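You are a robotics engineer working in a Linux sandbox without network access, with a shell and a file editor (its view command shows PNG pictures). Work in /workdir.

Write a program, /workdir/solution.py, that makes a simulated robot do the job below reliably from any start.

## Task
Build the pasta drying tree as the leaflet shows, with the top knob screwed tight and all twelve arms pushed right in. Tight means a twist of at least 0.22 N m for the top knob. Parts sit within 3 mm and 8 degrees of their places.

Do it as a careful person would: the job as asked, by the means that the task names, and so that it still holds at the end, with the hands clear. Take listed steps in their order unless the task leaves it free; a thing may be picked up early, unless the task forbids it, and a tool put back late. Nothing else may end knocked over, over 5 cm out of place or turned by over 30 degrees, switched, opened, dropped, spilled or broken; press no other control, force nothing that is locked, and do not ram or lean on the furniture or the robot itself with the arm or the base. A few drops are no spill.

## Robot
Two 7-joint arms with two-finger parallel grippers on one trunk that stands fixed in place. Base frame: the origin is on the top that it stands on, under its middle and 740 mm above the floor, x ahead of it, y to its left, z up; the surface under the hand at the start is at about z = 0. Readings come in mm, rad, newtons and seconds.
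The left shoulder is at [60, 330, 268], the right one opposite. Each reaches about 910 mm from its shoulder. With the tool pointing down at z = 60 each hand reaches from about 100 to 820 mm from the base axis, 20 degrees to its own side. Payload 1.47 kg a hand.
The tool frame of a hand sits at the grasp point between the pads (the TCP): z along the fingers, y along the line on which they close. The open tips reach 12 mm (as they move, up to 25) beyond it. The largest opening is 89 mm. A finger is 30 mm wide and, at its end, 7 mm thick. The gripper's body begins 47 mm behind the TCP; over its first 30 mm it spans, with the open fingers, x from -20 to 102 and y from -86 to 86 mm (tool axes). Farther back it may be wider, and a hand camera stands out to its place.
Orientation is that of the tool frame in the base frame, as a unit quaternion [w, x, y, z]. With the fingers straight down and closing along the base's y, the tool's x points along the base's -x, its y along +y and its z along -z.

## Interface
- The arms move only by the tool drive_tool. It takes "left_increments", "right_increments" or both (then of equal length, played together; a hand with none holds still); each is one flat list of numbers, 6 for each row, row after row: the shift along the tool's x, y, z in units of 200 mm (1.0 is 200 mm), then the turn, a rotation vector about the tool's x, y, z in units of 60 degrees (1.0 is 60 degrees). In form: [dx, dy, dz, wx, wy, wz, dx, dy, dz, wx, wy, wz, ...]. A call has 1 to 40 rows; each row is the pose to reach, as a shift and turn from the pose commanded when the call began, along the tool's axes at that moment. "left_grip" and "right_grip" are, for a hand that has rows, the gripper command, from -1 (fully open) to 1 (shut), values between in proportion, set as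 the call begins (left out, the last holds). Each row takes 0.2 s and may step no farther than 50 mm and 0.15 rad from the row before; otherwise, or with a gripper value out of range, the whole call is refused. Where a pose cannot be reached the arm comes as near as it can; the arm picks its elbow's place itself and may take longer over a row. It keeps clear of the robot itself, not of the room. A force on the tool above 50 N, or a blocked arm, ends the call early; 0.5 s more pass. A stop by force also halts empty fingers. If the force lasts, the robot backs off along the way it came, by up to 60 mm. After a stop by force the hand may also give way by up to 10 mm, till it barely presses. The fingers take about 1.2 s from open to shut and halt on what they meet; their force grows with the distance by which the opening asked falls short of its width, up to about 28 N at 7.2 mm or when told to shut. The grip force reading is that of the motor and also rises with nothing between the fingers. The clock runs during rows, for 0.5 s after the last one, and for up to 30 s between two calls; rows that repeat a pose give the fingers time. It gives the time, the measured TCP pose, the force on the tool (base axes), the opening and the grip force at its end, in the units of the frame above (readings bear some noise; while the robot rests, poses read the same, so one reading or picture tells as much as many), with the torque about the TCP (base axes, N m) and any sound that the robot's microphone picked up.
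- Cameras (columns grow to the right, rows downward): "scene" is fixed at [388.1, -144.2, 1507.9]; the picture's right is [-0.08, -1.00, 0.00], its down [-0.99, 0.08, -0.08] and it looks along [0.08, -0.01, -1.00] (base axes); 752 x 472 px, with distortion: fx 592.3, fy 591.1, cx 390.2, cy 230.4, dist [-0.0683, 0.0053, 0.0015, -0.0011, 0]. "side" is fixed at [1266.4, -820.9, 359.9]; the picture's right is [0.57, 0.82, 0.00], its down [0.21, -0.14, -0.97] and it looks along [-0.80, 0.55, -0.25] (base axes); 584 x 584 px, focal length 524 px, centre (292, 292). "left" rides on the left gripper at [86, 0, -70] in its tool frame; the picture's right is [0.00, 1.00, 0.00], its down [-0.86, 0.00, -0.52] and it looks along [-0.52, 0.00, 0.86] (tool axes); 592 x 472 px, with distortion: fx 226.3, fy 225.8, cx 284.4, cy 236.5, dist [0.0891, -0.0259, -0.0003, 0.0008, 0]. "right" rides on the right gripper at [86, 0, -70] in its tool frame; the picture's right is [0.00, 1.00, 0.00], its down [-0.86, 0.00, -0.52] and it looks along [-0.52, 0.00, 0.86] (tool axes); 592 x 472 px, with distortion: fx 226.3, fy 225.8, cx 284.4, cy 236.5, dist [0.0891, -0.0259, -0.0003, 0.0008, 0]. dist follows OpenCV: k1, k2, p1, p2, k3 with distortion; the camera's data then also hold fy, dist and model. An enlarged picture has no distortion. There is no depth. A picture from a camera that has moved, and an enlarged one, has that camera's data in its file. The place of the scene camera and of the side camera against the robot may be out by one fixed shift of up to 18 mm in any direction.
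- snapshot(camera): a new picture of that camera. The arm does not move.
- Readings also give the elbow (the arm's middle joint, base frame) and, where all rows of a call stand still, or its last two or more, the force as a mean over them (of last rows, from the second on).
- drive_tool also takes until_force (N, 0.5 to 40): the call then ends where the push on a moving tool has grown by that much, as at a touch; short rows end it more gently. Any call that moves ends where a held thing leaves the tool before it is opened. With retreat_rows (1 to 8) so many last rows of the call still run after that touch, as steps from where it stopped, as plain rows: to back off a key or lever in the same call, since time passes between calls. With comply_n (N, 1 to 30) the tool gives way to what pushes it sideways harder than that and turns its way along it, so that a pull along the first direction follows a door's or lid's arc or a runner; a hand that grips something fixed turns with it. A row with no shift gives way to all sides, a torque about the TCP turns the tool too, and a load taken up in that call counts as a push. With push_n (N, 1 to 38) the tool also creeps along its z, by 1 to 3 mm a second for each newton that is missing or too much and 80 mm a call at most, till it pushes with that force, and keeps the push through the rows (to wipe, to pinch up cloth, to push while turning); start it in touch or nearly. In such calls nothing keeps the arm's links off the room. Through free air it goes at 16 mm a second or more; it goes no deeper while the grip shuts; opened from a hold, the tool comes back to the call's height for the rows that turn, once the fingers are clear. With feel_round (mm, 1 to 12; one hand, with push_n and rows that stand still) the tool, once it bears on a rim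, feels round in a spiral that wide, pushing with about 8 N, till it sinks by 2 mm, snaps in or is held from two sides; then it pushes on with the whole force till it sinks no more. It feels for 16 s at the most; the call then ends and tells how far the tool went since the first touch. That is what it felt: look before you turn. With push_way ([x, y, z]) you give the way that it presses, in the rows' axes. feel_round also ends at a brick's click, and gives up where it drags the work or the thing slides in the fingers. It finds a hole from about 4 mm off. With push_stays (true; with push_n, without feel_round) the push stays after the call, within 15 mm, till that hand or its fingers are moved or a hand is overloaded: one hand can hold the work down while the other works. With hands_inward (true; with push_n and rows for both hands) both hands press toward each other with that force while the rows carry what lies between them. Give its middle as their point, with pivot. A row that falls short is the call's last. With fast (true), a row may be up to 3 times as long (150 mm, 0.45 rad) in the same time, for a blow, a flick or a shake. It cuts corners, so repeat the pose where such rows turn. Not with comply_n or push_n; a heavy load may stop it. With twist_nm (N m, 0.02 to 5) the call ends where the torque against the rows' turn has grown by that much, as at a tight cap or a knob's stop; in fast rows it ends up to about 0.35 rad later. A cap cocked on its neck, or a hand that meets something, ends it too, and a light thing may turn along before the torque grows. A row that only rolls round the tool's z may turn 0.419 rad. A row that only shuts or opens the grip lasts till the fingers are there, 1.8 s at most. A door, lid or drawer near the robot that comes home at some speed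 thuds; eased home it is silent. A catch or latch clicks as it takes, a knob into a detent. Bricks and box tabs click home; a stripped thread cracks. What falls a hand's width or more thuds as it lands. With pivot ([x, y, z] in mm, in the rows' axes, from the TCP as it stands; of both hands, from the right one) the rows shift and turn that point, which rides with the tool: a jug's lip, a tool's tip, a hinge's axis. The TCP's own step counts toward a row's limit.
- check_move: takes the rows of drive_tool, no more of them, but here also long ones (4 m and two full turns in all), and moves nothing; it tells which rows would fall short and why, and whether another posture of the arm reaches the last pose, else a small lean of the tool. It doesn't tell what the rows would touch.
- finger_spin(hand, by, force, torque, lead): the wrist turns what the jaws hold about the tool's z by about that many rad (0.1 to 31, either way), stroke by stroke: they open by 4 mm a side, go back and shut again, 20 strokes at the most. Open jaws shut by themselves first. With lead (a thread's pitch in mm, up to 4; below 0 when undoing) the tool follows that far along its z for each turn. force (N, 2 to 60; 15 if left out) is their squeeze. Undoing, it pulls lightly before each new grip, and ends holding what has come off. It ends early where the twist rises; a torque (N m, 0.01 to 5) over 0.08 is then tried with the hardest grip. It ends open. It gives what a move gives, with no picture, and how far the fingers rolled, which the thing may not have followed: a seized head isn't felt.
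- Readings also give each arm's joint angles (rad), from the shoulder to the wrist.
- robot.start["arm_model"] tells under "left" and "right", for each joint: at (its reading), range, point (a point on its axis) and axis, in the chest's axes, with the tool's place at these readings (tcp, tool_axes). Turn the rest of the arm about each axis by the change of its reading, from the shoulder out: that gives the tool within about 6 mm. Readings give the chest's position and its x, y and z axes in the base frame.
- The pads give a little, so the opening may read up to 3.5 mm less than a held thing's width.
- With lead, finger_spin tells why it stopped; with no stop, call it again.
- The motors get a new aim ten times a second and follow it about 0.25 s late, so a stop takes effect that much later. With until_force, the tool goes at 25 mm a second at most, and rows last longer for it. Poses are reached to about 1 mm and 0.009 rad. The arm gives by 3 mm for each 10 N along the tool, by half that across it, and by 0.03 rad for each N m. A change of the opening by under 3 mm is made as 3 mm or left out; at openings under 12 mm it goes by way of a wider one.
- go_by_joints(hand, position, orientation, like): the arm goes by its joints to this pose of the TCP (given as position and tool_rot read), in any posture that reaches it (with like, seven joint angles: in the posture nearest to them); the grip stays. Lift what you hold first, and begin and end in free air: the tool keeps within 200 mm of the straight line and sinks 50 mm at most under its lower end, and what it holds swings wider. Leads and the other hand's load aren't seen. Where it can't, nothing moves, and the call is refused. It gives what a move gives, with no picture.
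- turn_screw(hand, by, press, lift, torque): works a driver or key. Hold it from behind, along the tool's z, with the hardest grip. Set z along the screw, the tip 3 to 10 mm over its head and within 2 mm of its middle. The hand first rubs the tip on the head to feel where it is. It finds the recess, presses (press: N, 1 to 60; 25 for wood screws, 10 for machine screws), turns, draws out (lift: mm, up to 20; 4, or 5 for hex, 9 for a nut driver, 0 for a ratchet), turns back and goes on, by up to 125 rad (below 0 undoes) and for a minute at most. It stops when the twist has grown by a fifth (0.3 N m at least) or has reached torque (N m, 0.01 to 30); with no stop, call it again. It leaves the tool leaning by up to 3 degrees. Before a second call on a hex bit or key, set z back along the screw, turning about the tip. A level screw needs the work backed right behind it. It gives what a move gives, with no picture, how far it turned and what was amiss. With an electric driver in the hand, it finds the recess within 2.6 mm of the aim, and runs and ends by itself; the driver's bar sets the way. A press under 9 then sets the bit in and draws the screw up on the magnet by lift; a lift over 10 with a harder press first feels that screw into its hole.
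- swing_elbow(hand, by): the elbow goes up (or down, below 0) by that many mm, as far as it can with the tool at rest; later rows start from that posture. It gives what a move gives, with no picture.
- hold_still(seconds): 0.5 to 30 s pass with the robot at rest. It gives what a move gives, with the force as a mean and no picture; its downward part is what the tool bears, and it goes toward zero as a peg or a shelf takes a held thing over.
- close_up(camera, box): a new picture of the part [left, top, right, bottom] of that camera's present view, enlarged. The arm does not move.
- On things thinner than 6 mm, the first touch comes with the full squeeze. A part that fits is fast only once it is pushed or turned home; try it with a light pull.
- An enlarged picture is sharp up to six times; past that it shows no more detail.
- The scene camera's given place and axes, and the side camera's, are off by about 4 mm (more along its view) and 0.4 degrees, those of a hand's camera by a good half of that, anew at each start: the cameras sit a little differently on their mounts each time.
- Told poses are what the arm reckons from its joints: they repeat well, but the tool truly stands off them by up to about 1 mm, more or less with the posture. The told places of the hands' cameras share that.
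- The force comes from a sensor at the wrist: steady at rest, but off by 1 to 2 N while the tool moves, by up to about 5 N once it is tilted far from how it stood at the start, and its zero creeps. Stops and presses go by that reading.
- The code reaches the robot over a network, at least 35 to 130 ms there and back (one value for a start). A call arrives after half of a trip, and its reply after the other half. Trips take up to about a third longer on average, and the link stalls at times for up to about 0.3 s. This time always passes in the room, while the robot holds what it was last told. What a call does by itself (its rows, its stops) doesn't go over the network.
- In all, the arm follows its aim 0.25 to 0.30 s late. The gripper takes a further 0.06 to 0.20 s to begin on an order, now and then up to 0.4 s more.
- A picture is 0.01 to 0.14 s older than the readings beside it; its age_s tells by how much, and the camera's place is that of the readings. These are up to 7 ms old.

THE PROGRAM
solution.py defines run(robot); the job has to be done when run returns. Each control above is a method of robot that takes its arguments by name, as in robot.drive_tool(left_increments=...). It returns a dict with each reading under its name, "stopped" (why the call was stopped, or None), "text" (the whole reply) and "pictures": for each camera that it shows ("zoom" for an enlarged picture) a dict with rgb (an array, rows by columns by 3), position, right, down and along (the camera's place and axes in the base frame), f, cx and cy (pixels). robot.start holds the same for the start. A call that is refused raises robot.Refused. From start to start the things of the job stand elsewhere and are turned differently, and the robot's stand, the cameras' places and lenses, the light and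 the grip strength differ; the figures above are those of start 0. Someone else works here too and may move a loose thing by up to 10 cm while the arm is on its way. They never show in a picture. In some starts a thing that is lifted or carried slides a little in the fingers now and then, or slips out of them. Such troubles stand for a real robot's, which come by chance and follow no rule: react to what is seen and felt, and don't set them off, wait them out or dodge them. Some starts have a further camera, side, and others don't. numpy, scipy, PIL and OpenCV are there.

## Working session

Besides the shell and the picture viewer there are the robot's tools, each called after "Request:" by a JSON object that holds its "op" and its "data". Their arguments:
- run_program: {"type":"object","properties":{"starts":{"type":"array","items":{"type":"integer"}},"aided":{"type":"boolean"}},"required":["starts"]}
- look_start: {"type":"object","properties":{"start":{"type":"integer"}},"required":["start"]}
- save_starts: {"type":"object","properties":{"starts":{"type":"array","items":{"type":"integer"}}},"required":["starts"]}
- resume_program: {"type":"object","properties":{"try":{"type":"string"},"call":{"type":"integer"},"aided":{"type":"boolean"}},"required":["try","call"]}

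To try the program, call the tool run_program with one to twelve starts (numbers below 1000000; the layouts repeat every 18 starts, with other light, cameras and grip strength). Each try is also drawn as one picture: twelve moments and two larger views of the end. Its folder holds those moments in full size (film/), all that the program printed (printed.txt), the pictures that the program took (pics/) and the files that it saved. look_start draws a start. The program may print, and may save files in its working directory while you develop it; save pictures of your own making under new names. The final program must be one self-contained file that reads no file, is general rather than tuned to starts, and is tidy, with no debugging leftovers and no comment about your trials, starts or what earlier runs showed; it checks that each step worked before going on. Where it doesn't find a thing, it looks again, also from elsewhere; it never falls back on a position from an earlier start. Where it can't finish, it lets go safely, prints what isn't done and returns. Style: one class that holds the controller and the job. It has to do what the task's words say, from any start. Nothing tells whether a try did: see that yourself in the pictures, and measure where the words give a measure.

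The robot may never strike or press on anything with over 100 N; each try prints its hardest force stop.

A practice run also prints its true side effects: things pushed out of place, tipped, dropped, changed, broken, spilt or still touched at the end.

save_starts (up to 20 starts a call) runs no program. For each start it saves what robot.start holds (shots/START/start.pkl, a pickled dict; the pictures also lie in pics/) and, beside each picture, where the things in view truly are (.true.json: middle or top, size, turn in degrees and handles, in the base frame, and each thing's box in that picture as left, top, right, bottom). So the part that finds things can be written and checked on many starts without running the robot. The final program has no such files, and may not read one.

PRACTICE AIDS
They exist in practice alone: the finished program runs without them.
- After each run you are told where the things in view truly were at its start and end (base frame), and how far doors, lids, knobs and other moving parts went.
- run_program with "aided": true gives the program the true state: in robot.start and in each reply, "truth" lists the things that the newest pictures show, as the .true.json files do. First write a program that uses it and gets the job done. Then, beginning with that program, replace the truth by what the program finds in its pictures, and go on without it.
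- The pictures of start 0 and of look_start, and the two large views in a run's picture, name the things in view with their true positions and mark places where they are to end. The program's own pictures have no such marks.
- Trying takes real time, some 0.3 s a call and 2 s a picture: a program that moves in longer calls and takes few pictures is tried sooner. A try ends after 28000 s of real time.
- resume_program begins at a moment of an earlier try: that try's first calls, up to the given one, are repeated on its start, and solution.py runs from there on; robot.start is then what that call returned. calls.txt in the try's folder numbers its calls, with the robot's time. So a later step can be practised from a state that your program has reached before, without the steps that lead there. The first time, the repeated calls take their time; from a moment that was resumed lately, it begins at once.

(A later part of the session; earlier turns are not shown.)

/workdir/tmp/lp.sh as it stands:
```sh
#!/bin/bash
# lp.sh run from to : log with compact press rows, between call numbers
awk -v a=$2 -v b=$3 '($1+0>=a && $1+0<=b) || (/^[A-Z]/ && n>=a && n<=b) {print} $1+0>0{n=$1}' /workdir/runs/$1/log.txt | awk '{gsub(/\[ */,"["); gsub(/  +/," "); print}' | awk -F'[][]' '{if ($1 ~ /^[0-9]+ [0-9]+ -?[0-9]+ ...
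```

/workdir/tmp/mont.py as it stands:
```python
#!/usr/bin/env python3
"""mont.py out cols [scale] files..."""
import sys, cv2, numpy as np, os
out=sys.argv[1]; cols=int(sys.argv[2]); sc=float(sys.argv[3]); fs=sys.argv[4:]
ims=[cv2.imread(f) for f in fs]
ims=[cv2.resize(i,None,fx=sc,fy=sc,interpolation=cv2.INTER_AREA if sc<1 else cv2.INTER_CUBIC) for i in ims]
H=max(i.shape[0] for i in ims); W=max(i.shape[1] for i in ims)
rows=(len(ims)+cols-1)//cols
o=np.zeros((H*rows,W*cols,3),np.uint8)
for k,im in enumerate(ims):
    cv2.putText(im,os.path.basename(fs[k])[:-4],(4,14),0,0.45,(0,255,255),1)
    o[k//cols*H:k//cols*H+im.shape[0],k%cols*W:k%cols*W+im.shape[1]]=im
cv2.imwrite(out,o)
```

```bash
cd /workdir; grep -n "==\|Could" runs/028_start72/log.txt | cut -c1-110; tmp/lp.sh 028_start72 920 1130 170 | head -220
```

```text
1:0 0 == look for the parts cpu 0 real 0 mem 88
21:63 82 == stand the foot cpu 23 real 132 mem 349
23:63 82 == bring far parts nearer cpu 24 real 133 mem 349
24:63 82 == fit the post cpu 24 real 133 mem 349
35:90 125 == fit the wand cpu 25 real 170 mem 349
46:115 162 == fit the cherry cpu 26 real 204 mem 349
55:135 196 == fit the spacer cpu 26 real 238 mem 349
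71:173 257 == fit the walnut cpu 28 real 308 mem 349
81:193 289 == fit the knob cpu 29 real 349 mem 349
96:221 336 == screw the knob tight cpu 30 real 418 mem 349
109:273 458 == push in 12 arms cpu 31 real 580 mem 349
221:Could not push in 12 arms: two arms are not right in
222:411 616 == push in 12 arms cpu 33 real 806 mem 349
261:456 663 == push in 10 arms cpu 33 real 898 mem 349
340:563 794 == push in 8 arms cpu 35 real 1150 mem 349
426:684 943 == push in 6 arms cpu 38 real 1473 mem 349
430:Could not push in 6 arms: the arm is not where it was
431:688 947 == push in 6 arms cpu 38 real 1478 mem 349
510:797 1080 == push in 4 arms cpu 42 real 1726 mem 349
630:Could not push in 4 arms: an arm did not go into its hole
631:965 1289 == push in 4 arms cpu 46 real 2058 mem 349
751:Could not push in 4 arms: an arm did not go into its hole
752:1120 1478 == push in 4 arms cpu 49 real 2535 mem 349
913:Could not push in 4 arms: an arm did not go into its hole
914:1300 1679 == push in 4 arms cpu 52 real 3077 mem 349
1082:Could not push in 4 arms: an arm did not go into its hole
1083:1485 1887 == push in 4 arms cpu 55 real 3639 mem 349
1235:Could not push in 4 arms: an arm did not go into its hole
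1236:1656 2078 == push in 4 arms cpu 57 real 4188 mem 349
1397:Could not push in 4 arms: an arm did not go into its hole
1398:1834 2275 == push in 4 arms cpu 60 real 4745 mem 349
1550:Could not push in 4 arms: an arm did not go into its hole
920 1232 -3  2.2 -0.9 31.9 0.9 -0.7 33.4 | 0.3 -0.1 -0. 0.4 0.3 0.3
921 1233 -3  0.8 0.2 33.5 -0.7 -0. 35.1 | -0. 0.1 -0.1 0. 0. 0.2
922 1234 -3  0.2 0.1 35.1 -0.1 -0.1 37.3 | 0.1 0. -0.2 -0. -0.5 -0.1
923 1235 -3  -0. -0.4 36.1 -0.5 0.3 38.6 | 0.1 0.1 -0. 0. -0.1 0.1
924 1236 -3  0.5 0.7 38.4 -0. 0. 40.  | -0.1 0.1 0. 0.1 0.1 0.1
925 1237 -3  -0.8 -0.5 40. 0.1 -0.1 42.1 | 0. 0. 0.1 0. 0.1 0.2
927 1239 18  0.3 0.1 32.9 0.3 0.1 32.8 | 0. 0. 0. 0. 0. 0.
928 1240 18  0.3 0.4 30.7 -0.4 -0.1 30.9 | 0.3 -0.1 -0.2 0.3 0.2 -0.1
929 1241 18  -0.3 0.2 29.1 0.3 -0.1 29.1 | -0.2 0.1 1.8 0. 0. 1.7
930 1242 18  -1.4 0.3 29.6 0.2 0.2 28.3 | -0.2 0.2 5.2 -0.6 -0.8 5.6
931 1243 18  -2.5 0. 29.4 0.1 0.3 28.2 | -0.7 0.3 9.1 -0.9 -1.3 9.2
932 1244 18  -2.9 0.1 29.4 0.1 0.4 27.9 | -1. 0.4 12.4 -1.7 -0.3 12.3
933 1245 18  -2.6 -0.2 29.7 0.1 0.6 27.5 | -0.9 1. 16.4 -1.4 -0.2 16.5
934 1246 18  -2.8 -0. 29.9 0.3 0.5 27.6 | -1.7 0.5 17.6 -2. 0.2 18. 
934 1246 -3  -2.8 -0. 29.9 0.3 0.5 27.6 | -1.7 0.5 17.6 -2. 0.2 18. 
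935 1247 -3  2.1 -0.3 29.7 0. 0.1 28.1 | -1.6 -0.1 11.2 -1.1 1.6 11.7
936 1248 -3  3.9 0.2 28.9 -0.4 0.1 28.7 | -0.9 0.5 4.8 -0.7 1. 4.8
937 1249 -3  4.2 0.4 29.9 0.5 -1.1 30.5 | 0.1 0. -0.1 0.3 0.2 -0.4
938 1250 -3  1.6 -0.2 31.7 -0.4 0.1 31.6 | 0.3 -0.1 -0.1 0.1 0.2 -0. 
939 1251 -3  0.6 -0.3 33.2 0.4 -1. 33.7 | 0.3 -0.1 -0.1 0.2 -0.1 -0. 
940 1252 -3  0.3 -0.1 35.4 -0.2 0. 34.6 | -0. -0.1 -0.1 -0.2 -0.2 -0.4
941 1253 -3  -0. 0.8 36.3 -0.9 0.1 37.  | 0.3 -0.2 -0. 0.4 0.1 0.1
942 1254 -3  -0.7 -0.4 38. -0.1 0.5 38.8 | 0.2 -0.1 -0.1 0. 0.3 0.1
943 1256 -3  1. -0.1 40. 0.4 -0.8 40.5 | 0.1 0. -0. 0.6 0.4 -0.3
944 1257 -3  0.2 -0.1 41.5 -0.1 0.5 42.  | 0.4 -0.3 -0. 0.3 0.1 -0.4
946 1260 put_away left left arm [313.68 73.05 22. ]
951 1266 hold left arm 0.78 0.8 [0.8 0.12 -1.02 0.04 -0.52 0. ] tip [0.23 0.08 -0.3 ] 
953 1270 ! drive_tool stopped in row 11 (left hand): the force on the tool changed by as much as was asked
955 1273 put_away right right arm [328.5 106.31 22. ]
961 1282 hold right arm 0.78 0.78 [0.17 0.15 -0.4 0.02 -0.73 0. ] tip [-0.62 0.13 0.61] 
Could not push in 4 arms: an arm did not go into its hole
965 1289 == push in 4 arms cpu 46 real 2058 mem 349
965 1289 pair 8 -97 0.53
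965 1289 choose_arm left 1.54 ('left', array([328.5 , 106.31, 22. ]), False)
970 1295 measure arm [329.79 109.82 22. ] [-25.16 0. ] [0.87, 0.56] (0.88, 21.9, -0.6) True
972 1300 ! drive_tool stopped in row 13 (left hand): the force on the tool changed by as much as was asked
974 1303 take left arm [1.08 -0.01 -2.61] 11.5
976 1305 choose_arm right 3.76 ('right', array([313.68, 73.05, 22. ]), False)
987 1322 measure arm [313.96 76.47 22. ] [-24.95 0. ] [0.92, 0.62] (0.95, 21.2, -0.7) True
990 1328 take right arm [0.94 -1.15 -1.07] 12.2
992 1331 face 8 0.7
1004 1351 hold left arm 0.87 0.89 [0.61 0.05 0.36 0.32 -0.78 -0. ] tip [-0.17 -0.27 1.31] 
1004 1351 locate left [0.28 0.36 -0.59] [-0.1 -1.03 4.15] [0.82 0.67 0.56 0.05 0.45 0.69 0. 0.33 0. 0.87]
1005 1351 hold right arm 0.86 0.86 [-0.12 0.08 0.17 -0.24 -0.36 -0. ] tip [-0.48 0.32 0.61] 
1005 1351 locate right [-0.07 0.17 -0.96] [0.38 0.5 3.89] [0.64 0.28 0.39 0.65 0. 0.35 0.77 0. 0.39 0.86]
1008 1356 18  0.2 0.2 33.2 -0.9 1. 33.3 | 0. 0. 0. 0. 0. 0.
1009 1357 18  -0.6 0.3 31.7 -0.5 0.3 31.1 | -0. -0.1 -0.1 -0.2 0.3 -0.1
1010 1358 18  0.5 -0.7 28.8 -0.1 0.3 28.8 | -0.2 -0.4 0. -0.2 0.2 0. 
1011 1359 18  0.1 -0.4 27.5 -0.2 -0.9 26.9 | 0.1 0. -0.2 0.1 0. 0.1
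1012 1360 18  -0.7 -0.3 26.3 0.2 0.1 25.2 | -0. 0. 1.6 -0.5 -0.3 1.9
1013 1361 18  -0.7 -0.2 26. -0. 0.2 25.4 | 0.2 0.6 5.6 -0.1 -1.6 5.2
1014 1362 18  -1.6 -0.2 25.7 0.8 0.7 25.1 | 0.2 1.2 10.2 -0.1 -0.4 10.1
1015 1363 18  -2.3 -0.4 25.5 0.7 0.4 25.2 | 0.8 2.3 14.7 0. -0.7 14.6
1016 1364 18  -2.5 -0.3 25.4 0.7 0.2 25.1 | 0.6 1.9 17.4 0. 0.4 17.9
1016 1364 -3  -2.5 -0.3 25.4 0.7 0.2 25.1 | 0.6 1.9 17.4 0. 0.4 17.9
1017 1366 -3  -0. -0.3 25.6 -1.6 0.6 25.2 | -1.3 0.8 9.9 -1.4 1.1 10.5
1018 1366 -3  2.4 -0.3 25.8 -1.6 0.4 24.9 | -2. -1.5 1.9 -2.5 2.9 2.3
1019 1368 -3  4.7 -0. 26.6 0.1 -1.4 26.9 | -0.2 -3. -1.1 0. 0.4 0. 
1020 1368 -3  1.4 0.4 28.4 0.6 -0.2 28.3 | -0.1 -2.8 -1.3 -0.3 0.2 -0.3
1021 1370 -3  0.3 1.1 28.5 0.2 -1. 30.7 | 0.5 -1.3 -1.3 0.1 0. -0.2
1022 1371 -3  -0.4 1.2 29.6 -0.5 0.5 31.7 | 0.4 0.9 -1.9 -0.4 0.1 0.2
1023 1372 -3  -0.6 1.3 30. 0. 0.4 33.7 | 0.2 2.5 -2. -0.4 0.1 0. 
1024 1373 -3  -0.3 0.1 30.3 -0.3 -0.5 35.3 | 0.4 3. -2.4 -0.6 -0.2 -0.1
1025 1374 -3  -0.1 -0.5 30.8 0.2 -0.1 37.2 | 0.2 1.9 -2.7 -0.2 0. -0.2
1026 1375 -3  0.4 -1. 31.4 0.6 -0.3 38.1 | -0.1 0.5 -3.2 -0.1 0.1 0. 
1027 1376 -3  0.5 -1. 31.5 -0. 0.9 40.5 | -0.1 0.5 -3. -0.4 0.1 0.2
1029 1378 18  0.6 -1. 31.6 -0. -0.3 33.  | -0. 0.5 -3.1 0. 0. 0. 
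1030 1379 18  0.1 -0.7 29.8 0. -1.4 32.1 | 0.5 -1.6 -1.6 0.3 -0.4 -0.2
1031 1380 18  0.2 -0.5 28.7 -0. 0.2 32.3 | 0.3 -2.3 -0.9 0.6 -0.1 -0.1
1032 1381 18  -0. 0.3 26.4 0.2 -0.1 30.  | 0.2 -1.2 -0. 0.3 -0.2 -0.3
1033 1382 18  -0.3 0.5 24.3 0. -0. 27.6 | 0.3 -0.5 -0.1 0.2 -0.2 -0.1
1034 1383 18  -0.8 1. 23.6 0.3 -0. 27.1 | 0.2 0. 2.9 0.1 -0.4 3.1
1035 1384 18  -1.7 0.4 24.3 0.6 -0.1 26.6 | 0.5 0.9 7.4 0.5 0.2 7.4
1036 1385 18  -2.9 0.1 24.2 0.9 0. 26.5 | 1. 2.5 11. -0.2 0.6 11.2
1037 1386 18  -2.7 0. 23.6 0.1 -0.2 26.8 | 0.6 1.9 14.4 -0.2 -0.5 15.1
1038 1387 18  -2.9 -0.6 23.5 -0.1 0.1 26.8 | 0.7 2.6 18.2 0.1 -1.1 18.6
1038 1387 -3  -2.9 -0.6 23.5 -0.1 0.1 26.8 | 0.7 2.6 18.2 0.1 -1.1 18.6
1039 1388 -3  -0.4 -0.5 23.5 -1.5 0. 26.9 | -1.4 0.7 11.1 -0.4 -0.6 11.4
1040 1389 -3  2.9 -0.4 23.6 -1.8 0.1 27.  | -1.6 -1.3 3.7 -1.2 -0.1 3.6
1041 1390 -3  4.9 -0.3 24.6 0. -0.2 28.8 | -0.3 -2.8 -0.7 0.2 -0.3 0.1
1042 1392 -3  2.8 -0. 26.4 0.4 0.4 30.8 | 0.2 -1.6 -0.6 0.2 0. -0. 
1043 1392 -3  0.9 0.3 27.6 -0.6 -0. 32.3 | 0.5 -1. -0.9 0. 0. 0.2
1044 1394 -3  -0. 0.4 28. 0. 0.1 34.1 | 0.4 -0.4 -0.8 -0.1 -0.2 0. 
1045 1394 -3  0.3 0.5 29.4 0.7 -0.4 36.1 | 0. -0.5 -2. -0.1 -0.1 -0.3
1046 1396 -3  0. 0.3 30.1 0.1 -0.5 36.6 | 0.2 -0.3 -1.7 0.1 -0.1 -0.3
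1047 1397 -3  0.4 0.4 30.3 -0. 0.3 38.8 | 0.4 0.3 -2.5 -0.2 0.1 -0.1
1048 1398 -3  -0.4 0.3 30.8 0.2 0. 40.7 | 0.6 0.9 -2.8 -0.3 0.2 0. 
1050 1400 18  -0.8 0.3 30.8 -0.9 -0.3 33.4 | 0.5 0.9 -2.9 0. 0. 0. 
1051 1401 18  -1. 0.4 28.9 0.1 0.2 32.1 | 0.1 1. -0.6 -0.3 0. -0.2
1052 1402 18  0.2 0.1 27.3 -0. -0.7 30.2 | 0.1 2.3 0.1 0.2 0. -0.2
1053 1403 18  0.1 -0.3 24.8 0.7 1.3 28.1 | 0. 1.5 0. -0.1 0. 0.1
1054 1404 18  0.6 -0.5 24.4 0. 0. 28.1 | -0.2 0.6 0. 0. 0.2 0.1
1055 1405 18  -0.2 -0.2 23.3 0.4 -0.4 26.9 | 0.4 0.5 3. 0.1 -0.7 2.8
1056 1406 18  -1.5 -0.3 23.8 1. 0.3 26.4 | 1.1 1.5 7.8 0.1 -0.3 7.5
1057 1407 18  -2. -0.4 23.3 1.1 0.2 26.8 | 0.8 2.2 11.2 0.2 0.2 10.6
1058 1408 18  -2.6 -1.1 23.8 0.2 0.2 26.4 | 1.2 2.4 15.2 0.6 -1.2 14.7
1059 1409 18  -2.6 -1. 24. 0.2 0.4 26.  | 1. 1.7 17.2 0.6 -0.8 17.2
1059 1409 -3  -2.6 -1. 24. 0.2 0.4 26.  | 1. 1.7 17.2 0.6 -0.8 17.2
1060 1410 -3  -0.5 -0.9 24.2 -1.4 0.5 26.  | -1.2 -0.1 10.2 -1.3 0.4 10.3
1061 1411 -3  3.2 -0.7 24. -1. -0.2 25.8 | -1.4 -1.3 2.9 -1.1 0.4 2.7
1062 1412 -3  4.2 -0.4 25.5 0.2 -0.6 27.8 | 0.2 -4.6 -1. 0.1 -0.1 0.2
1063 1413 -3  1.4 1.1 27.1 -0.5 0. 29.2 | 0.2 -1.9 -0.5 0. -0.2 0. 
1064 1414 -3  1. 1.3 27.9 -0.2 -1. 31.  | 0.2 -1. -1.1 -0. -0.2 -0.1
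1065 1415 -3  -0.1 1.1 29.1 0.4 0.1 32.9 | 0.5 -0.7 -1.9 -0.1 -0.1 -0.1
1066 1416 -3  -0.2 1.1 29.5 -0.3 0.5 34.1 | 0.3 1.2 -2. 0.3 0. -0. 
1067 1418 -3  -0.4 1. 29.5 -0.1 0.2 36.4 | 0.1 1.9 -1.8 -0.3 -0.1 0.3
1068 1418 -3  -0.4 0.5 29.9 -1. 0.1 37.7 | 0.1 2.5 -2.3 -0.2 -0.3 0.1
1069 1420 -3  0.1 0.1 30.1 0.7 -0.9 39.6 | 0.1 2.4 -2.5 -0.1 -0.1 0.2
1071 1422 18  0.1 -0. 30.2 0.3 0.6 33.5 | 0.2 2.2 -2.3 0. 0. 0. 
1072 1423 18  -0.1 -0.5 29.4 0.1 0.5 32.4 | 0.6 2.5 -1.4 -0. -0.2 -0.1
1073 1424 18  -0.4 -0.7 27.1 -0.4 0.3 30.3 | 0.2 1.1 0.3 0.3 -0.1 0.2
1074 1425 18  0.7 -0.7 24.5 0.3 -0.4 28.3 | 0.1 0.4 -0.1 0.2 -0.3 0.3
1075 1426 18  0.4 -0.8 23.4 -0.1 0.2 26.8 | 0.4 -0.7 2.1 0.6 -0.7 2.6
1076 1427 18  -1.2 -0.5 22.5 0.9 0.3 27.5 | 1. -0.3 6.6 0.8 0. 6.9
1077 1428 18  -2.3 -0.6 23.1 1.3 0.5 27.1 | 1.4 -0.4 10. 1. 0.3 10.7
1078 1429 18  -2.6 -0.5 22.6 0.2 0.3 27.3 | 0.8 -0.6 13.2 0.5 1.4 14. 
1079 1430 18  -2.7 -0.6 22.9 0. 0.3 27.  | 0.4 -0.5 17. -0.4 1. 18. 
1079 1430 -3  -2.7 -0.6 22.9 0. 0.3 27.  | 0.4 -0.5 17. -0.4 1. 18. 
1080 1431 -3  -0.7 -0.4 22.8 -0.7 0.5 27.  | -0.8 -1.7 10.2 -0.5 2.3 11.5
1081 1432 -3  1.7 -0.5 22.5 -1.7 -0.1 27.2 | -1.5 -2.3 3.6 -1.3 1.6 4.3
1082 1433 -3  4.7 0.4 24. -0.2 -0.9 30.5 | 0.2 -3.3 -0.7 0.3 0. 0.2
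1083 1434 -3  1.1 0.8 25.1 0.2 -0.1 31.8 | 0.3 -1.5 -0.1 0.1 -0.4 -0.1
1084 1435 -3  0.9 1.3 26.2 -0.4 -0.8 34.4 | 0.3 -0.7 -0.3 0.2 0.2 -0. 
1085 1436 -3  0.2 0.9 28.3 -0.1 -0.4 35.4 | 0.4 -0.2 -1.6 0.3 -0.1 0.1
1086 1437 -3  -0.1 1. 28.3 0.5 -0.3 37.5 | 0.2 0.9 -1.3 0.5 0.1 0.3
1087 1438 -3  -0.3 0.7 29.1 -0.5 0.8 38.7 | 0.3 2.4 -1.9 0.4 -0.4 -0.4
1088 1439 -3  -0. 0.2 29.5 0.3 -0.9 39.9 | 0.2 1.3 -2.2 0.2 0. -0. 
1089 1440 -3  0.1 -0.3 29.7 -0.4 0.6 42.  | 0.1 0.7 -2.5 0.3 -0.2 0.1
1091 1443 18  0.1 -0.3 29.8 0.7 -0.3 33.1 | 0.2 0.6 -2.4 0. 0. 0. 
1092 1444 18  -0.4 0.2 28.5 0.4 -0.3 31.9 | 0.4 2.1 -0.9 -0. 0.2 -0.1
1093 1445 18  0.1 -0.2 26.4 -0.6 -0.5 29.8 | 0.4 0.9 -0. 0.2 -0.2 -0. 
1094 1446 18  0.3 -0.1 24. 0.3 0.3 28.4 | 0.2 2.3 0.3 -0.3 -0.2 0.3
1095 1447 18  0.4 -0.5 23.9 -1. -0.4 26.3 | 0.1 0.8 -0.2 -0. -0.4 -0.1
1096 1448 18  -1.1 -0.6 24.5 0.6 -0.5 25.5 | 1.1 1.8 4.6 0.8 -1.7 4. 
1097 1449 18  -1.8 -0.9 24.6 0.9 -0. 25.3 | 0.8 0.9 8.5 0.4 -1.3 8.1
1098 1450 18  -2.3 -0.8 24.9 1. -0. 24.7 | 0.4 0.7 11.8 0.3 -1.9 11.6
1099 1451 18  -2.4 -0.8 24.5 0.3 -0.1 25.  | 0.8 1.7 16.1 0.7 -1.9 16.3
1100 1452 18  -1.8 -0.9 24.5 -0.2 -0.1 24.8 | 0.3 0.2 17.7 0.3 -1.4 18.2
1100 1452 -3  -1.8 -0.9 24.5 -0.2 -0.1 24.8 | 0.3 0.2 17.7 0.3 -1.4 18.2
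1101 1453 -3  -0.2 -0.8 24.7 -1. 0.1 24.6 | -1.6 -1.5 9.5 -1.3 -0.2 9.8
1102 1454 -3  2.5 -0.7 24.4 -1. -0. 25.  | -1.7 -2.4 3. -1. 0. 3.5
1103 1455 -3  4.9 0.5 25.5 -0.5 0.5 27.1 | -0.2 -4.5 -1.1 0.3 0. -0. 
1104 1456 -3  1.3 2. 26.4 0. -0.8 29.4 | 0.1 -3.3 -0.6 -0. 0.1 -0.2
1105 1457 -3  0.4 2.5 27.6 0.4 0.1 30.4 | 0.7 0.8 -0.8 0.2 -0.3 -0.2
1106 1458 -3  0.4 2.3 28.4 0.3 0.5 32.9 | 0.5 2.5 -1.6 0.3 -0.3 0.1
1107 1459 -3  0.1 0.9 29. 0.4 0.3 33.9 | 0.7 3.9 -1.4 0.2 -0.3 -0. 
1108 1460 -3  -0.1 -0. 29.6 0.2 0.2 35.9 | 0.3 2.3 -2.8 0.3 -0.2 0.3
1109 1461 -3  -0.2 -0.4 29.8 -0.4 0.1 37.3 | 0.4 2.4 -2.6 0.1 -0.4 0.1
1110 1462 -3  -0.1 -1.1 30.1 -0.3 0.2 39.4 | 0.2 1.3 -3.1 0.4 -0.4 -0. 
1113 1467 put_away right right arm [664.2 -556.69 22. ]
1116 1471 hold right arm 0.76 0.76 [0.05 0.04 -0.6 -0.08 -0.07 0. ] tip [-0.02 0.12 -0.51] 
Could not push in 4 arms: an arm did not go into its hole
1120 1478 == push in 4 arms cpu 49 real 2535 mem 349
1120 1478 ease [30. 30. 8.6 1.6 0.7 0.3 0.3 0.7 1.3 8.1 30. ]
1120 1478 pair 8 -93 0.39
1120 1478 choose_arm right 0.92 ('right', array([664.2 , -556.69, 22. ]), False)
1123 1481 measure arm [662.19 -560.84 22. ] [160.13 0. ] [0.91, 0.6] (0.98, 21.1, 0.9) True
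1126 1488 take right arm [0.8 -1.19 -0.93] 11.5
1128 1490 face 8 0.27
```

```bash
cd /workdir; grep -E "==|Could|turn |torque|locate|pair |pressed|inspect" runs/028_start72/log.txt | sed -n '/273 458/,$p' | cut -c1-170 | head -120; cat tmp/tr.py
```

```text
273 458 == push in 12 arms cpu 31 real 580 mem 349
273 458 pair 11 -103 0.68
302 504   locate left [ 0.71 -0.11 -0.2 ] [-0.05 -0.25 -3.41] [0.96 0.94]
303 504   locate right [-0.41 -0.52 -0.09] [-0.06 -0.06 -3.12] [0.94 0.9 ]
346 547   locate left [ 0.12  0.21 -0.34] [-0.01 -0.16  0.  ] [0.92]
346 547 inspect left [19.36 -0.23  0.09] [0.7  0.93 0.53 0.7 ]
346 547   locate right [-0.9  -0.21 -0.26] [0.16 0.06 0.  ] [0.88]
346 547 inspect right [22.31  2.42  1.53] [0.87 0.89 0.7  1.  ]
362 565 pressed [18.71 11.61] 30.33 [28.76 28.98]
375 577   locate left [ 0.85  0.16 -0.34] [-0.01 -0.23  0.  ] [0.89]
375 577 inspect left [22.07 -1.88 -0.6 ] [0.85 0.94 0.69 0.8 ]
375 577   locate right [-0.3   0.05 -0.36] [0.19 0.08 0.  ] [0.87]
375 577 inspect right [13.6  -0.1   1.58] [0.81 0.9  0.72 0.95]
395 600 pressed [22.3   7.54] 29.84 [36.18 38.25]
410 615   locate left [ 0.64 -0.18 -0.27] [-0.06 -0.24  0.  ] [0.89]
410 615 inspect left [20.48  0.48 -0.11] [0.86 0.92 0.62 0.65]
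410 615   locate right [-0.62 -0.07 -0.26] [0.21 0.04 0.  ] [0.86]
410 615 inspect right [13.82 -0.47  2.17] [0.79 0.91 0.87 0.95]
Could not push in 12 arms: two arms are not right in
411 616 == push in 12 arms cpu 33 real 806 mem 349
411 616 pair 11 -107 0.81
421 624   locate left [ 0.41 -0.17 -0.32] [-0.   -0.14  0.  ] [0.94]
421 624 inspect left [20.42  0.48 -0.23] [0.88 0.96 0.69 0.75]
421 624   locate right [-0.73 -0.07 -0.3 ] [0.17 0.11 0.  ] [0.88]
421 624 inspect right [13.64 -0.55  2.23] [0.79 0.9  0.87 1.  ]
446 652 pressed [14.18  8.79] 22.97 [36.13 38.54]
456 663 == push in 10 arms cpu 33 real 898 mem 349
456 663 pair 1 -47 1.32
493 720   locate left [ 0.32  1.03 -0.28] [-0.33 -0.4   1.28] [0.98 0.87 0.   0.92]
494 720   locate right [-0.58 -0.1  -0.31] [-0.16 -0.5   0.78] [0.93 0.   0.84 0.94]
538 765   locate left [ 0.55  0.15 -0.7 ] [-0.18 -0.65  0.56] [0.88 0.93 0.59]
538 765 inspect left [13.03  0.83 -0.41] [0.78 0.89 0.81 0.8 ]
538 765   locate right [-0.04 -0.59 -0.64] [-0.11 -0.21  0.34] [0.89 0.74 0.86]
538 765 inspect right [13.14 -0.76 -0.33] [0.83 0.91 0.79 1.  ]
554 784 pressed [ 8.93 13.11] 22.03 [38.54 36.7 ]
563 794 == push in 8 arms cpu 35 real 1150 mem 349
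563 794 turn 75.0 right 0.63
570 803   locate right [-0.47 -0.08 -0.54] [-0.4   0.39  0.07] [0.85 0.44 1.   0.68 0.81]
574 813   torque [0.06, -0.21, -0.36] [0.1 0.3 0.3]
575 815   torque [-0.02, 0.01, 0.13] [-0.6 -0.3  2.3]
578 818   locate right [ 0.41 -1.01 -0.51] [-0.28  0.37 -5.59] [0.85 0.86 0.94 0.61 0.77]
578 818 pair 9 -95 0.5
613 870   locate left [-0.29  0.11 -0.46] [-0.86  0.52  0.05] [1.   0.46 0.   0.   0.96 0.92]
614 870   locate right [-0.88  0.15 -0.12] [-0.74  0.2  -0.6 ] [1.   0.   0.72 0.91 0.   0.88]
660 916   locate left [ 0.51 -0.45 -0.72] [-0.43 -0.47  1.05] [0.81 0.78 0.8  0.58 0.62]
660 916 inspect left [13.78  0.79 -0.3 ] [0.84 0.84 0.82 0.75]
660 916   locate right [-0.11  0.53 -0.34] [-0.04  0.77  1.14] [0.84 0.22 0.89 0.96 0.92]
660 916 inspect right [14.17 -0.5  -1.18] [0.85 0.75 0.9  1.  ]
676 934 pressed [14.28  8.29] 22.58 [36.04 36.72]
684 943 == push in 6 arms cpu 38 real 1473 mem 349
684 943 pair 10 -65 0.64
Could not push in 6 arms: the arm is not where it was
688 947 == push in 6 arms cpu 38 real 1478 mem 349
695 955 pair 10 -65 0.64
729 1008   locate left [ 0.35  0.02 -0.05] [-0.21  0.08  0.19] [0.71 0.79 0.   0.77 0.43 0.71 0.15 0.9 ]
730 1008   locate right [-0.77  0.43 -0.89] [-0.26  0.23  0.33] [0.74 0.05 0.74 0.92 0.78 0.   0.65 0.85]
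769 1048   locate left [ 0.4   0.   -0.26] [ 0.1  -0.05 -0.64] [0.82 0.78 0.75 0.81 0.36 0.76 0.6 ]
769 1048 inspect left [21.02  2.1   2.26] [0.76 0.86 0.51 0.74]
769 1048   locate right [ 0.05  0.16 -0.73] [-0.31  0.01 -0.81] [0.86 0.75 0.83 0.86 0.72 0.6  0.8 ]
769 1048 inspect right [13.02  1.81  2.45] [0.76 0.87 0.65 0.78]
788 1070 pressed [10.85 10.66] 21.5 [37.39 37.06]
797 1080 == push in 4 arms cpu 42 real 1726 mem 349
797 1080 turn 35.0 right 0.7
804 1089   locate right [-0.04 -0.26 -0.57] [ 0.15  0.09 -1.82] [0.82 0.83 0.5  0.73 0.68 0.84 0.58 0.32 0.26]
808 1098   torque [0.07, -0.03, -0.48] [0.6 0.8 0. ]
809 1099   torque [0.02, -0.03, 0.04] [0.1 0.3 0.3]
812 1102   locate right [ 0.39  0.29 -0.51] [ 0.09 -0.05 -4.73] [0.88 0.78 0.59 0.91 0.62 0.78 0.28 0.33 0.31]
812 1102 pair 8 -97 0.52
848 1156   locate left [-0.35 -0.11 -0.46] [ 0.29  0.52 -0.19] [0.72 0.28 0.65 0.05 0.56 0.66 0.   0.33 0.   0.9 ]
849 1156   locate right [-0.38 -0.17 -0.79] [ 0.31  0.16 -0.21] [0.62 0.34 0.5  0.63 0.   0.2  0.89 0.   0.27 0.76]
Could not push in 4 arms: an arm did not go into its hole
965 1289 == push in 4 arms cpu 46 real 2058 mem 349
965 1289 pair 8 -97 0.53
1004 1351   locate left [ 0.28  0.36 -0.59] [-0.1  -1.03  4.15] [0.82 0.67 0.56 0.05 0.45 0.69 0.   0.33 0.   0.87]
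1005 1351   locate right [-0.07  0.17 -0.96] [0.38 0.5  3.89] [0.64 0.28 0.39 0.65 0.   0.35 0.77 0.   0.39 0.86]
Could not push in 4 arms: an arm did not go into its hole
1120 1478 == push in 4 arms cpu 49 real 2535 mem 349
1120 1478 pair 8 -93 0.39
1134 1498   locate left [ 0.44 -0.17 -0.83] [-0.32 -0.04 -1.84] [0.88 0.63 0.56 0.85 0.44 0.8  0.3  0.15 0.21]
1135 1498   locate right [ 0.23  0.08 -0.33] [-0.47 -0.81 -1.18] [0.82 0.9  0.3  0.34 0.   0.2  0.33 0.   0.87 0.73]
Could not push in 4 arms: an arm did not go into its hole
1300 1679 == push in 4 arms cpu 52 real 3077 mem 349
1300 1679 pair 8 -94 0.43
1314 1698   locate left [ 0.58  0.73 -0.97] [-0.58 -0.53 -0.3 ] [0.81 0.76 0.52 0.45 0.49 0.75 0.15 0.16 0.35]
1315 1698   locate right [ 0.4   0.96 -0.38] [-0.5  -0.7   0.12] [0.77 0.94 0.24 0.36 0.   0.25 0.32 0.   0.76 0.86]
Could not push in 4 arms: an arm did not go into its hole
1485 1887 == push in 4 arms cpu 55 real 3639 mem 349
1485 1887 pair 8 -94 0.43
1500 1908   locate left [ 1.11  0.52 -0.45] [-0.5  -0.79  0.99] [0.82 0.45 0.73 0.05 0.56 0.5  0.3  0.42 0.25]
1501 1908   locate right [ 0.38  0.54 -0.67] [-0.9  -0.31 -0.17] [0.73 0.56 0.34 0.6  0.   0.25 0.32 0.   0.69 0.87]
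Could not push in 4 arms: an arm did not go into its hole
1656 2078 == push in 4 arms cpu 57 real 4188 mem 349
1656 2078 pair 8 -94 0.42
1671 2098   locate left [ 0.85  0.91 -0.19] [ 0.06 -1.02  0.09] [0.81 0.7  0.59 0.15 0.71 0.39 0.3  0.4  0.26]
1672 2098   locate right [ 0.02  1.   -0.28] [-0.39  0.7  -0.55] [0.68 0.37 0.37 0.57 0.   0.2  0.51 0.   0.47 0.85]
Could not push in 4 arms: an arm did not go into its hole
1834 2275 == push in 4 arms cpu 60 real 4745 mem 349
1834 2275 pair 8 -94 0.43
1848 2293   locate left [ 1.09  0.9  -0.24] [-0.12 -0.98  0.03] [0.82 0.76 0.7  0.15 0.7  0.46 0.25 0.41 0.27]
1849 2293   locate right [ 0.56  0.73 -0.43] [-0.08 -0.27 -0.9 ] [0.77 0.43 0.27 0.61 0.   0.   0.33 0.   0.74 0.88]
Could not push in 4 arms: an arm did not go into its hole
import sys,pickle,glob,numpy as np
run=sys.argv[1]; names=sys.argv[2].split(','); last={}
for f in sorted(glob.glob(f'/workdir/runs/{run}/pic0*.pkl')+glob.glob(f'/workdir/runs/{run}/pic1*.pkl')):
    p=pickle.load(open(f,'rb')); out=[]
    for t in p['truth'] or []:
        if any(n in t['name'] for n in names):
            v=(t['name'],np.round(t['centre'],1).tolist(),round(t['yaw'],1))
            if t['name'] not in last or np.abs(np.subtract(v[1],last[t['name']][1])).max()>.6 or abs(v[2]-last[t['name']][2])>.6: out.append(v); last[t['name']]=v
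    if out: print(p['n'],p['by'],out, None if p['tree'] is None else (p['tree'][:2,3].round(1),round(np.degrees(np.arctan2(p['tree'][1,0],p['tree'][0,0]))+30,1)))
```

```bash
cd /workdir; cat src/c_vision.py
```

```text
def pixels(picture, points):
    """Where points of the base frame show in a picture."""
    C = put(inv(picture['eye']), points)
    x, y = (C[..., i] / np.maximum(C[..., 2], 1) for i in (0, 1))
    if 'dist' in picture:
        k1, k2, p1, p2, k3 = picture['dist']
        r = np.minimum(x * x + y * y, 3)
        s = 1 + k1 * r + k2 * r ** 2 + k3 * r ** 3
        x, y = x * s + 2 * p1 * x * y + p2 * (r + 2 * x * x), y * s + p1 * (r + 2 * y * y) + 2 * p2 * x * y
    return np.stack([picture['cx'] + picture['f'] * x, picture['cy'] + picture.get('fy', picture['f']) * y], -1)


def sample(image, at):
    return cv2.remap(image, np.float32(at), None, cv2.INTER_LINEAR, borderMode=cv2.BORDER_REPLICATE)


def unblocked(eye, points, balls):
    """Tells which points no ball hides from the eye."""
    rays, centres = points - eye, balls[:, :3] - eye
    dot = unit(rays) @ centres.T
    along = np.clip(dot, 0, np.linalg.norm(rays, axis=-1)[..., None])
    return ((centres ** 2).sum(1) + along * (along - 2 * dot) > balls[:, 3] ** 2).all(-1)


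def in_sight(picture, points):
    """Tells which points lie within a picture and not behind the robot."""
    if points.size > 12000:
        return np.concatenate([in_sight(picture, half) for half in np.array_split(points, 2)])
    at, eye, balls = pixels(picture, points), picture['eye'][:3, 3], picture['blockers']
    return (unblocked(eye, points, balls) & (at > 4).all(-1) & (at < np.array(picture['rgb'].shape[1::-1]) - 5).all(-1)
            & ((points - eye) @ picture['eye'][:3, 1] < .74 * ((points - eye) @ picture['eye'][:3, 2])))


def rim(radius, hexagon, n):
    """Points round a circle or a hexagon, and the directions of the line there."""
    if hexagon:
        corners = np.array([heading(k * 60 * DEG) for k in range(7)]) * radius / np.cos(30 * DEG)
        sides = np.diff(corners, axis=0)
        points = corners[:6, None] + sides[:, None] * np.linspace(.2, .8, n // 6)[:, None]
        return points.reshape(-1, 3), np.repeat(unit(sides), n // 6, 0)
    a = (np.arange(n) + .5) * 2 * np.pi / n
    return np.c_[np.cos(a), np.sin(a), 0 * a] * radius, np.c_[-np.sin(a), np.cos(a), 0 * a]


def covered(shape, eye, points):
    """Tells which points a shape hides from the eye; all in the shape's frame."""
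    hidden, rays = np.zeros(len(points), bool), eye - points + 1e-9
    for low, high, radius, fillet, _ in shape.get('solids', ()):
        skin = .3 + .4 * fillet
        first, last = np.sort([(low + skin - points[:, 2]) / rays[:, 2], (high - skin - points[:, 2]) / rays[:, 2]], 0)
        first, last = np.maximum(first, 0), np.minimum(last, 1)
        t = np.clip(-(points * rays)[:, :2].sum(1) / (rays[:, :2] ** 2).sum(1), first, last)
        hidden |= (first < last) & (np.linalg.norm((points + t[:, None] * rays)[:, :2], axis=1) < radius - skin)
    return hidden


def outline(shape, eye):
    """Points on the edges that a shape shows to the eye, and the edges' directions; all in the shape's frame."""
    edges = [(np.linspace(a, b, 12), np.tile(unit(b - a), (12, 1))) for a, b in shape.get('lines', ())]
    away, toward = np.hypot(*eye[:2]), bearing(eye)
    for low, high, radius, fillet, hexagon in shape.get('solids', ()):
        if hexagon:
            corners = np.arange(6) * 60 * DEG
            front = away * np.cos(toward - corners - 30 * DEG) > radius
            shown = front | np.roll(front, 1) if np.linalg.norm(eye) < 200 else front != np.roll(front, 1)
            flanks = [heading(a) * radius / np.cos(30 * DEG) for a in corners[shown]]
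        else:
            flanks = [heading(toward + side * np.arccos(radius / away)) * radius for side in (1, -1) if away > radius]
        heights = np.linspace(low + fillet + .5, high - fillet - .5, int(np.clip((high - low) / 3, 6, 40)))
        edges += [(flank + heights[:, None] * UP, np.tile(UP, (len(heights), 1))) for flank in flanks]
        for z, side in ((low + fillet, -1), (high - fillet, 1)):
            points, along = rim(radius - fillet, hexagon, 48 if radius < 25 else 96)
            points[:, 2] = z
            outward, normal = np.cross(along, UP), unit(np.cross(along, eye - points))
            normal *= np.sign((normal * (outward + side * UP)).sum(1))[:, None]
            grazed = ((normal * outward).sum(1) > -1e-3) & (normal[:, 2] * side > -1e-3)
            edges.append(((points + fillet * normal)[grazed], along[grazed]))
    for T, radius, hexagon in shape.get('holes', ()):
        if unit(eye - T[:3, 3]) @ T[:3, 2] > .25:
            points, along = rim(radius, hexagon, 36)
            edges.append((put(T, points), along @ T[:3, :3].T))
    return tuple(np.vstack(part) for part in zip(*edges))


def fit(scene, sigma, search=True):
    """Adjusts parameters till the edges of a scene lie on the edges in its pictures.

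    scene(x) lists (shape, pose, picture); sigma tells how far each parameter may be from zero.
    Returns the parameters and, for each entry of the scene, the share of its edges that were found."""
    sigma, random = np.array(sigma, float), np.random.default_rng(0)
    n = len(sigma)
    x = np.zeros(n)
    for stage in range(-2 * search, 4):
        entries, moved = scene(x * sigma), [scene((x + 1e-3 * e) * sigma) for e in np.eye(n)]
        J, probes = [], []
        for i, (shape, T, picture) in enumerate(entries):
            eye = picture['eye'][:3, 3]
            points, along = outline(shape, put(inv(T), eye))
            seen = in_sight(picture, put(T, points))
            for other, S, shown_in in entries:
                if shown_in is picture:
                    seen &= ~covered(other, put(inv(S), eye), put(inv(S) @ T, points))
            points, along = points[seen], along[seen]
            at = pixels(picture, put(T, points))
            tangent = unit(pixels(picture, put(T, points + .1 * along)) - at)
            normal = tangent[:, ::-1] * [1, -1]
            J.append(np.stack([((pixels(m[i][2], put(m[i][1], points)) - at) * normal).sum(1) * 1e3 for m in moved], 1))
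            probes.append((picture, at, tangent, normal))
        owner, J = np.repeat(np.arange(len(J)), [len(j) for j in J]), np.vstack(J)
        if len(J) < 12:
            return x * sigma, np.zeros(len(entries))
        spread = (1, .4, 0)[min(stage + 2, 2)]
        span = int(np.clip(2.5 * spread * np.linalg.norm(J, axis=1).max(), 8, 120))
        steps, rows = np.arange(-span, span + 1.), np.arange(len(J))
        profiles = np.vstack([sum(sample(picture['log'], (at + a * tangent)[:, None] + normal[:, None] * steps[:, None])
                                  for a in (-2, 0, 2)) / 3 for picture, at, tangent, normal in probes if len(at)])
        contrast, slope = (np.linalg.norm(ndimage.gaussian_filter1d(p, 1., axis=1, order=1, mode='nearest'), axis=2)
                           for p in (profiles, np.exp(profiles)))
        edge = contrast / (contrast + .05)
        if spread:
            best, scatter = np.zeros(n), np.eye(n) * spread ** 2
            for blur in (span / 16, span / 32, 1, .7):
                trials = np.vstack([best, random.multivariate_normal(best, scatter, 1200)])
                columns = np.clip(np.rint(trials @ J.T) + span, 0, 2 * span).astype(int)
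                score = (ndimage.gaussian_filter1d(edge, max(blur, .7), axis=1)[rows, columns].mean(1)
                         - .002 * ((trials + x) ** 2).sum(1))
                elite = trials[np.argsort(-score)[:25]]
                best, scatter = elite[0], np.cov(elite.T).reshape(n, n) * 1.5 + np.eye(n) * 1e-6
            x = x + best
            continue
        width = 3 if stage < 2 else 2
        j = np.argmax((contrast * np.exp(-.5 * (steps / width) ** 2))[:, 1:-1], 1) + 1
        for _ in range(2):
            j = np.clip(j + np.sign(slope[rows, j + 1] - slope[rows, j - 1]).astype(int)
                        * (np.maximum(slope[rows, j + 1], slope[rows, j - 1]) > slope[rows, j]), 1, 2 * span - 1)
        a, b, c = slope[rows, j - 1], slope[rows, j], slope[rows, j + 1]
        gap = steps[j] + np.clip(.5 * (a - c) / np.minimum(a - 2 * b + c, -1e-9), -.5, .5)
        trust, change = edge[rows, j] * (b >= np.maximum(a, c)), np.zeros(n)
        for _ in range(4):
            weighted = J.T * trust / (1 + ((gap - J @ change) * 2 / width) ** 2) ** 2
            change = np.linalg.solve(weighted @ J + 2 * np.eye(n), weighted @ gap - 2 * x)
        x = x + change
    found = (np.abs(gap - J @ change) < 1.5) & (trust > .2)
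    return x * sigma, np.bincount(owner, found, len(entries)) / np.maximum(np.bincount(owner, None, len(entries)), 20)
```

```bash
cd /workdir; python3 tmp/tr.py 028_start72 foot,walnut,cherry | awk '$1>270' | cut -c1-260 | head -40; ls runs/028_start72/fit08[014]* runs/028_start72/fit07[26]*; python3 tmp/mont.py tmp/m.png 3 .6 runs/028_start72/fit0804* runs/028_start72/fit0812* runs/028_start72/fit0848* runs/028_start72/fit0849*
```

```text
278 measure [('cherry hub', [405.0, -214.0, 223.0], -107.0), ('walnut hub', [405.0, -214.0, 271.0], 15.0)] (array([ 405. , -214.5]), np.float64(-43.3))
342 inspect_pair [('cherry hub', [405.0, -214.0, 223.0], -105.0), ('walnut hub', [405.0, -214.0, 271.0], 17.0)] (array([ 404.8, -214.7]), np.float64(-46.6))
406 inspect_pair [('cherry hub', [405.0, -214.0, 223.0], -104.0)] (array([ 404.9, -214.6]), np.float64(-46.6))
462 measure [('cherry hub', [405.0, -214.0, 223.0], -105.0), ('walnut hub', [405.0, -214.0, 271.0], 16.0)] (array([ 404.6, -214.5]), np.float64(-46.6))
534 inspect_pair [('walnut hub', [405.0, -214.0, 271.0], 17.0)] (array([ 405. , -214.3]), np.float64(-45.5))
578 look [('marble foot', [405.0, -215.0, 22.0], 26.0), ('cherry hub', [405.0, -215.0, 223.0], -35.0), ('walnut hub', [405.0, -215.0, 271.0], 87.0)] (array([ 404.7, -214.1]), np.float64(30.1))
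656 inspect_pair [('cherry hub', [405.0, -215.0, 223.0], -34.0), ('walnut hub', [405.0, -215.0, 271.0], 89.0)] (array([ 404.5, -214.9]), np.float64(24.3))
688 measure [('cherry hub', [405.0, -214.0, 223.0], -34.0), ('walnut hub', [405.0, -214.0, 271.0], 89.0)] (array([ 404.7, -214.9]), np.float64(25.4))
765 inspect_pair [('cherry hub', [405.0, -215.0, 223.0], -35.0), ('walnut hub', [405.0, -215.0, 271.0], 88.0)] (array([ 404.5, -214.7]), np.float64(25.6))
804 look [('cherry hub', [405.0, -214.0, 223.0], -37.0), ('walnut hub', [405.0, -215.0, 271.0], 86.0)] (array([ 404.7, -214.6]), np.float64(24.9))
812 look [('marble foot', [405.0, -214.0, 22.0], 56.0), ('cherry hub', [405.0, -214.0, 223.0], -7.0), ('walnut hub', [405.0, -214.0, 271.0], 116.0)] (array([ 404.7, -214.9]), np.float64(58.1))
951 check_hold [('cherry hub', [405.0, -214.0, 223.0], -3.0), ('walnut hub', [405.0, -214.0, 271.0], 120.0)] (array([ 404.6, -214.7]), np.float64(53.2))
1116 check_hold [('cherry hub', [405.0, -214.0, 223.0], -5.0), ('walnut hub', [405.0, -214.0, 271.0], 118.0)] (array([ 404.6, -214.4]), np.float64(57.2))
1296 check_hold [('marble foot', [405.0, -213.0, 22.0], 56.0), ('cherry hub', [405.0, -213.0, 223.0], -5.0), ('walnut hub', [405.0, -213.0, 271.0], 118.0)] (array([ 404.9, -214.3]), np.float64(55.7))
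1481 check_hold [('marble foot', [405.0, -212.0, 22.0], 56.0), ('cherry hub', [405.0, -212.0, 223.0], -5.0), ('walnut hub', [405.0, -212.0, 271.0], 118.0)] (array([ 405. , -213.3]), np.float64(55.6))
1652 check_hold [('marble foot', [406.0, -211.0, 22.0], 56.0), ('cherry hub', [406.0, -212.0, 223.0], -5.0), ('walnut hub', [405.0, -211.0, 271.0], 118.0)] (array([ 405.4, -212.5]), np.float64(56.1))
1830 check_hold [('cherry hub', [406.0, -211.0, 223.0], -5.0), ('walnut hub', [406.0, -210.0, 271.0], 117.0)] (array([ 405.4, -211.5]), np.float64(55.8))
1999 check_hold [('marble foot', [406.0, -210.0, 22.0], 56.0), ('cherry hub', [406.0, -210.0, 223.0], -5.0)] (array([ 405.8, -210.4]), np.float64(55.4))
runs/028_start72/fit0729_5.jpg
runs/028_start72/fit0729_6.jpg
runs/028_start72/fit0769_0.jpg
runs/028_start72/fit0769_1.jpg
runs/028_start72/fit0769_2.jpg
runs/028_start72/fit0769_3.jpg
runs/028_start72/fit0769_4.jpg
runs/028_start72/fit0769_9.jpg
runs/028_start72/fit0804_5.jpg
runs/028_start72/fit0812_6.jpg
runs/028_start72/fit0817_7.jpg
runs/028_start72/fit0848_0.jpg
runs/028_start72/fit0848_1.jpg
runs/028_start72/fit0849_2.jpg
runs/028_start72/fit0849_3.jpg
```

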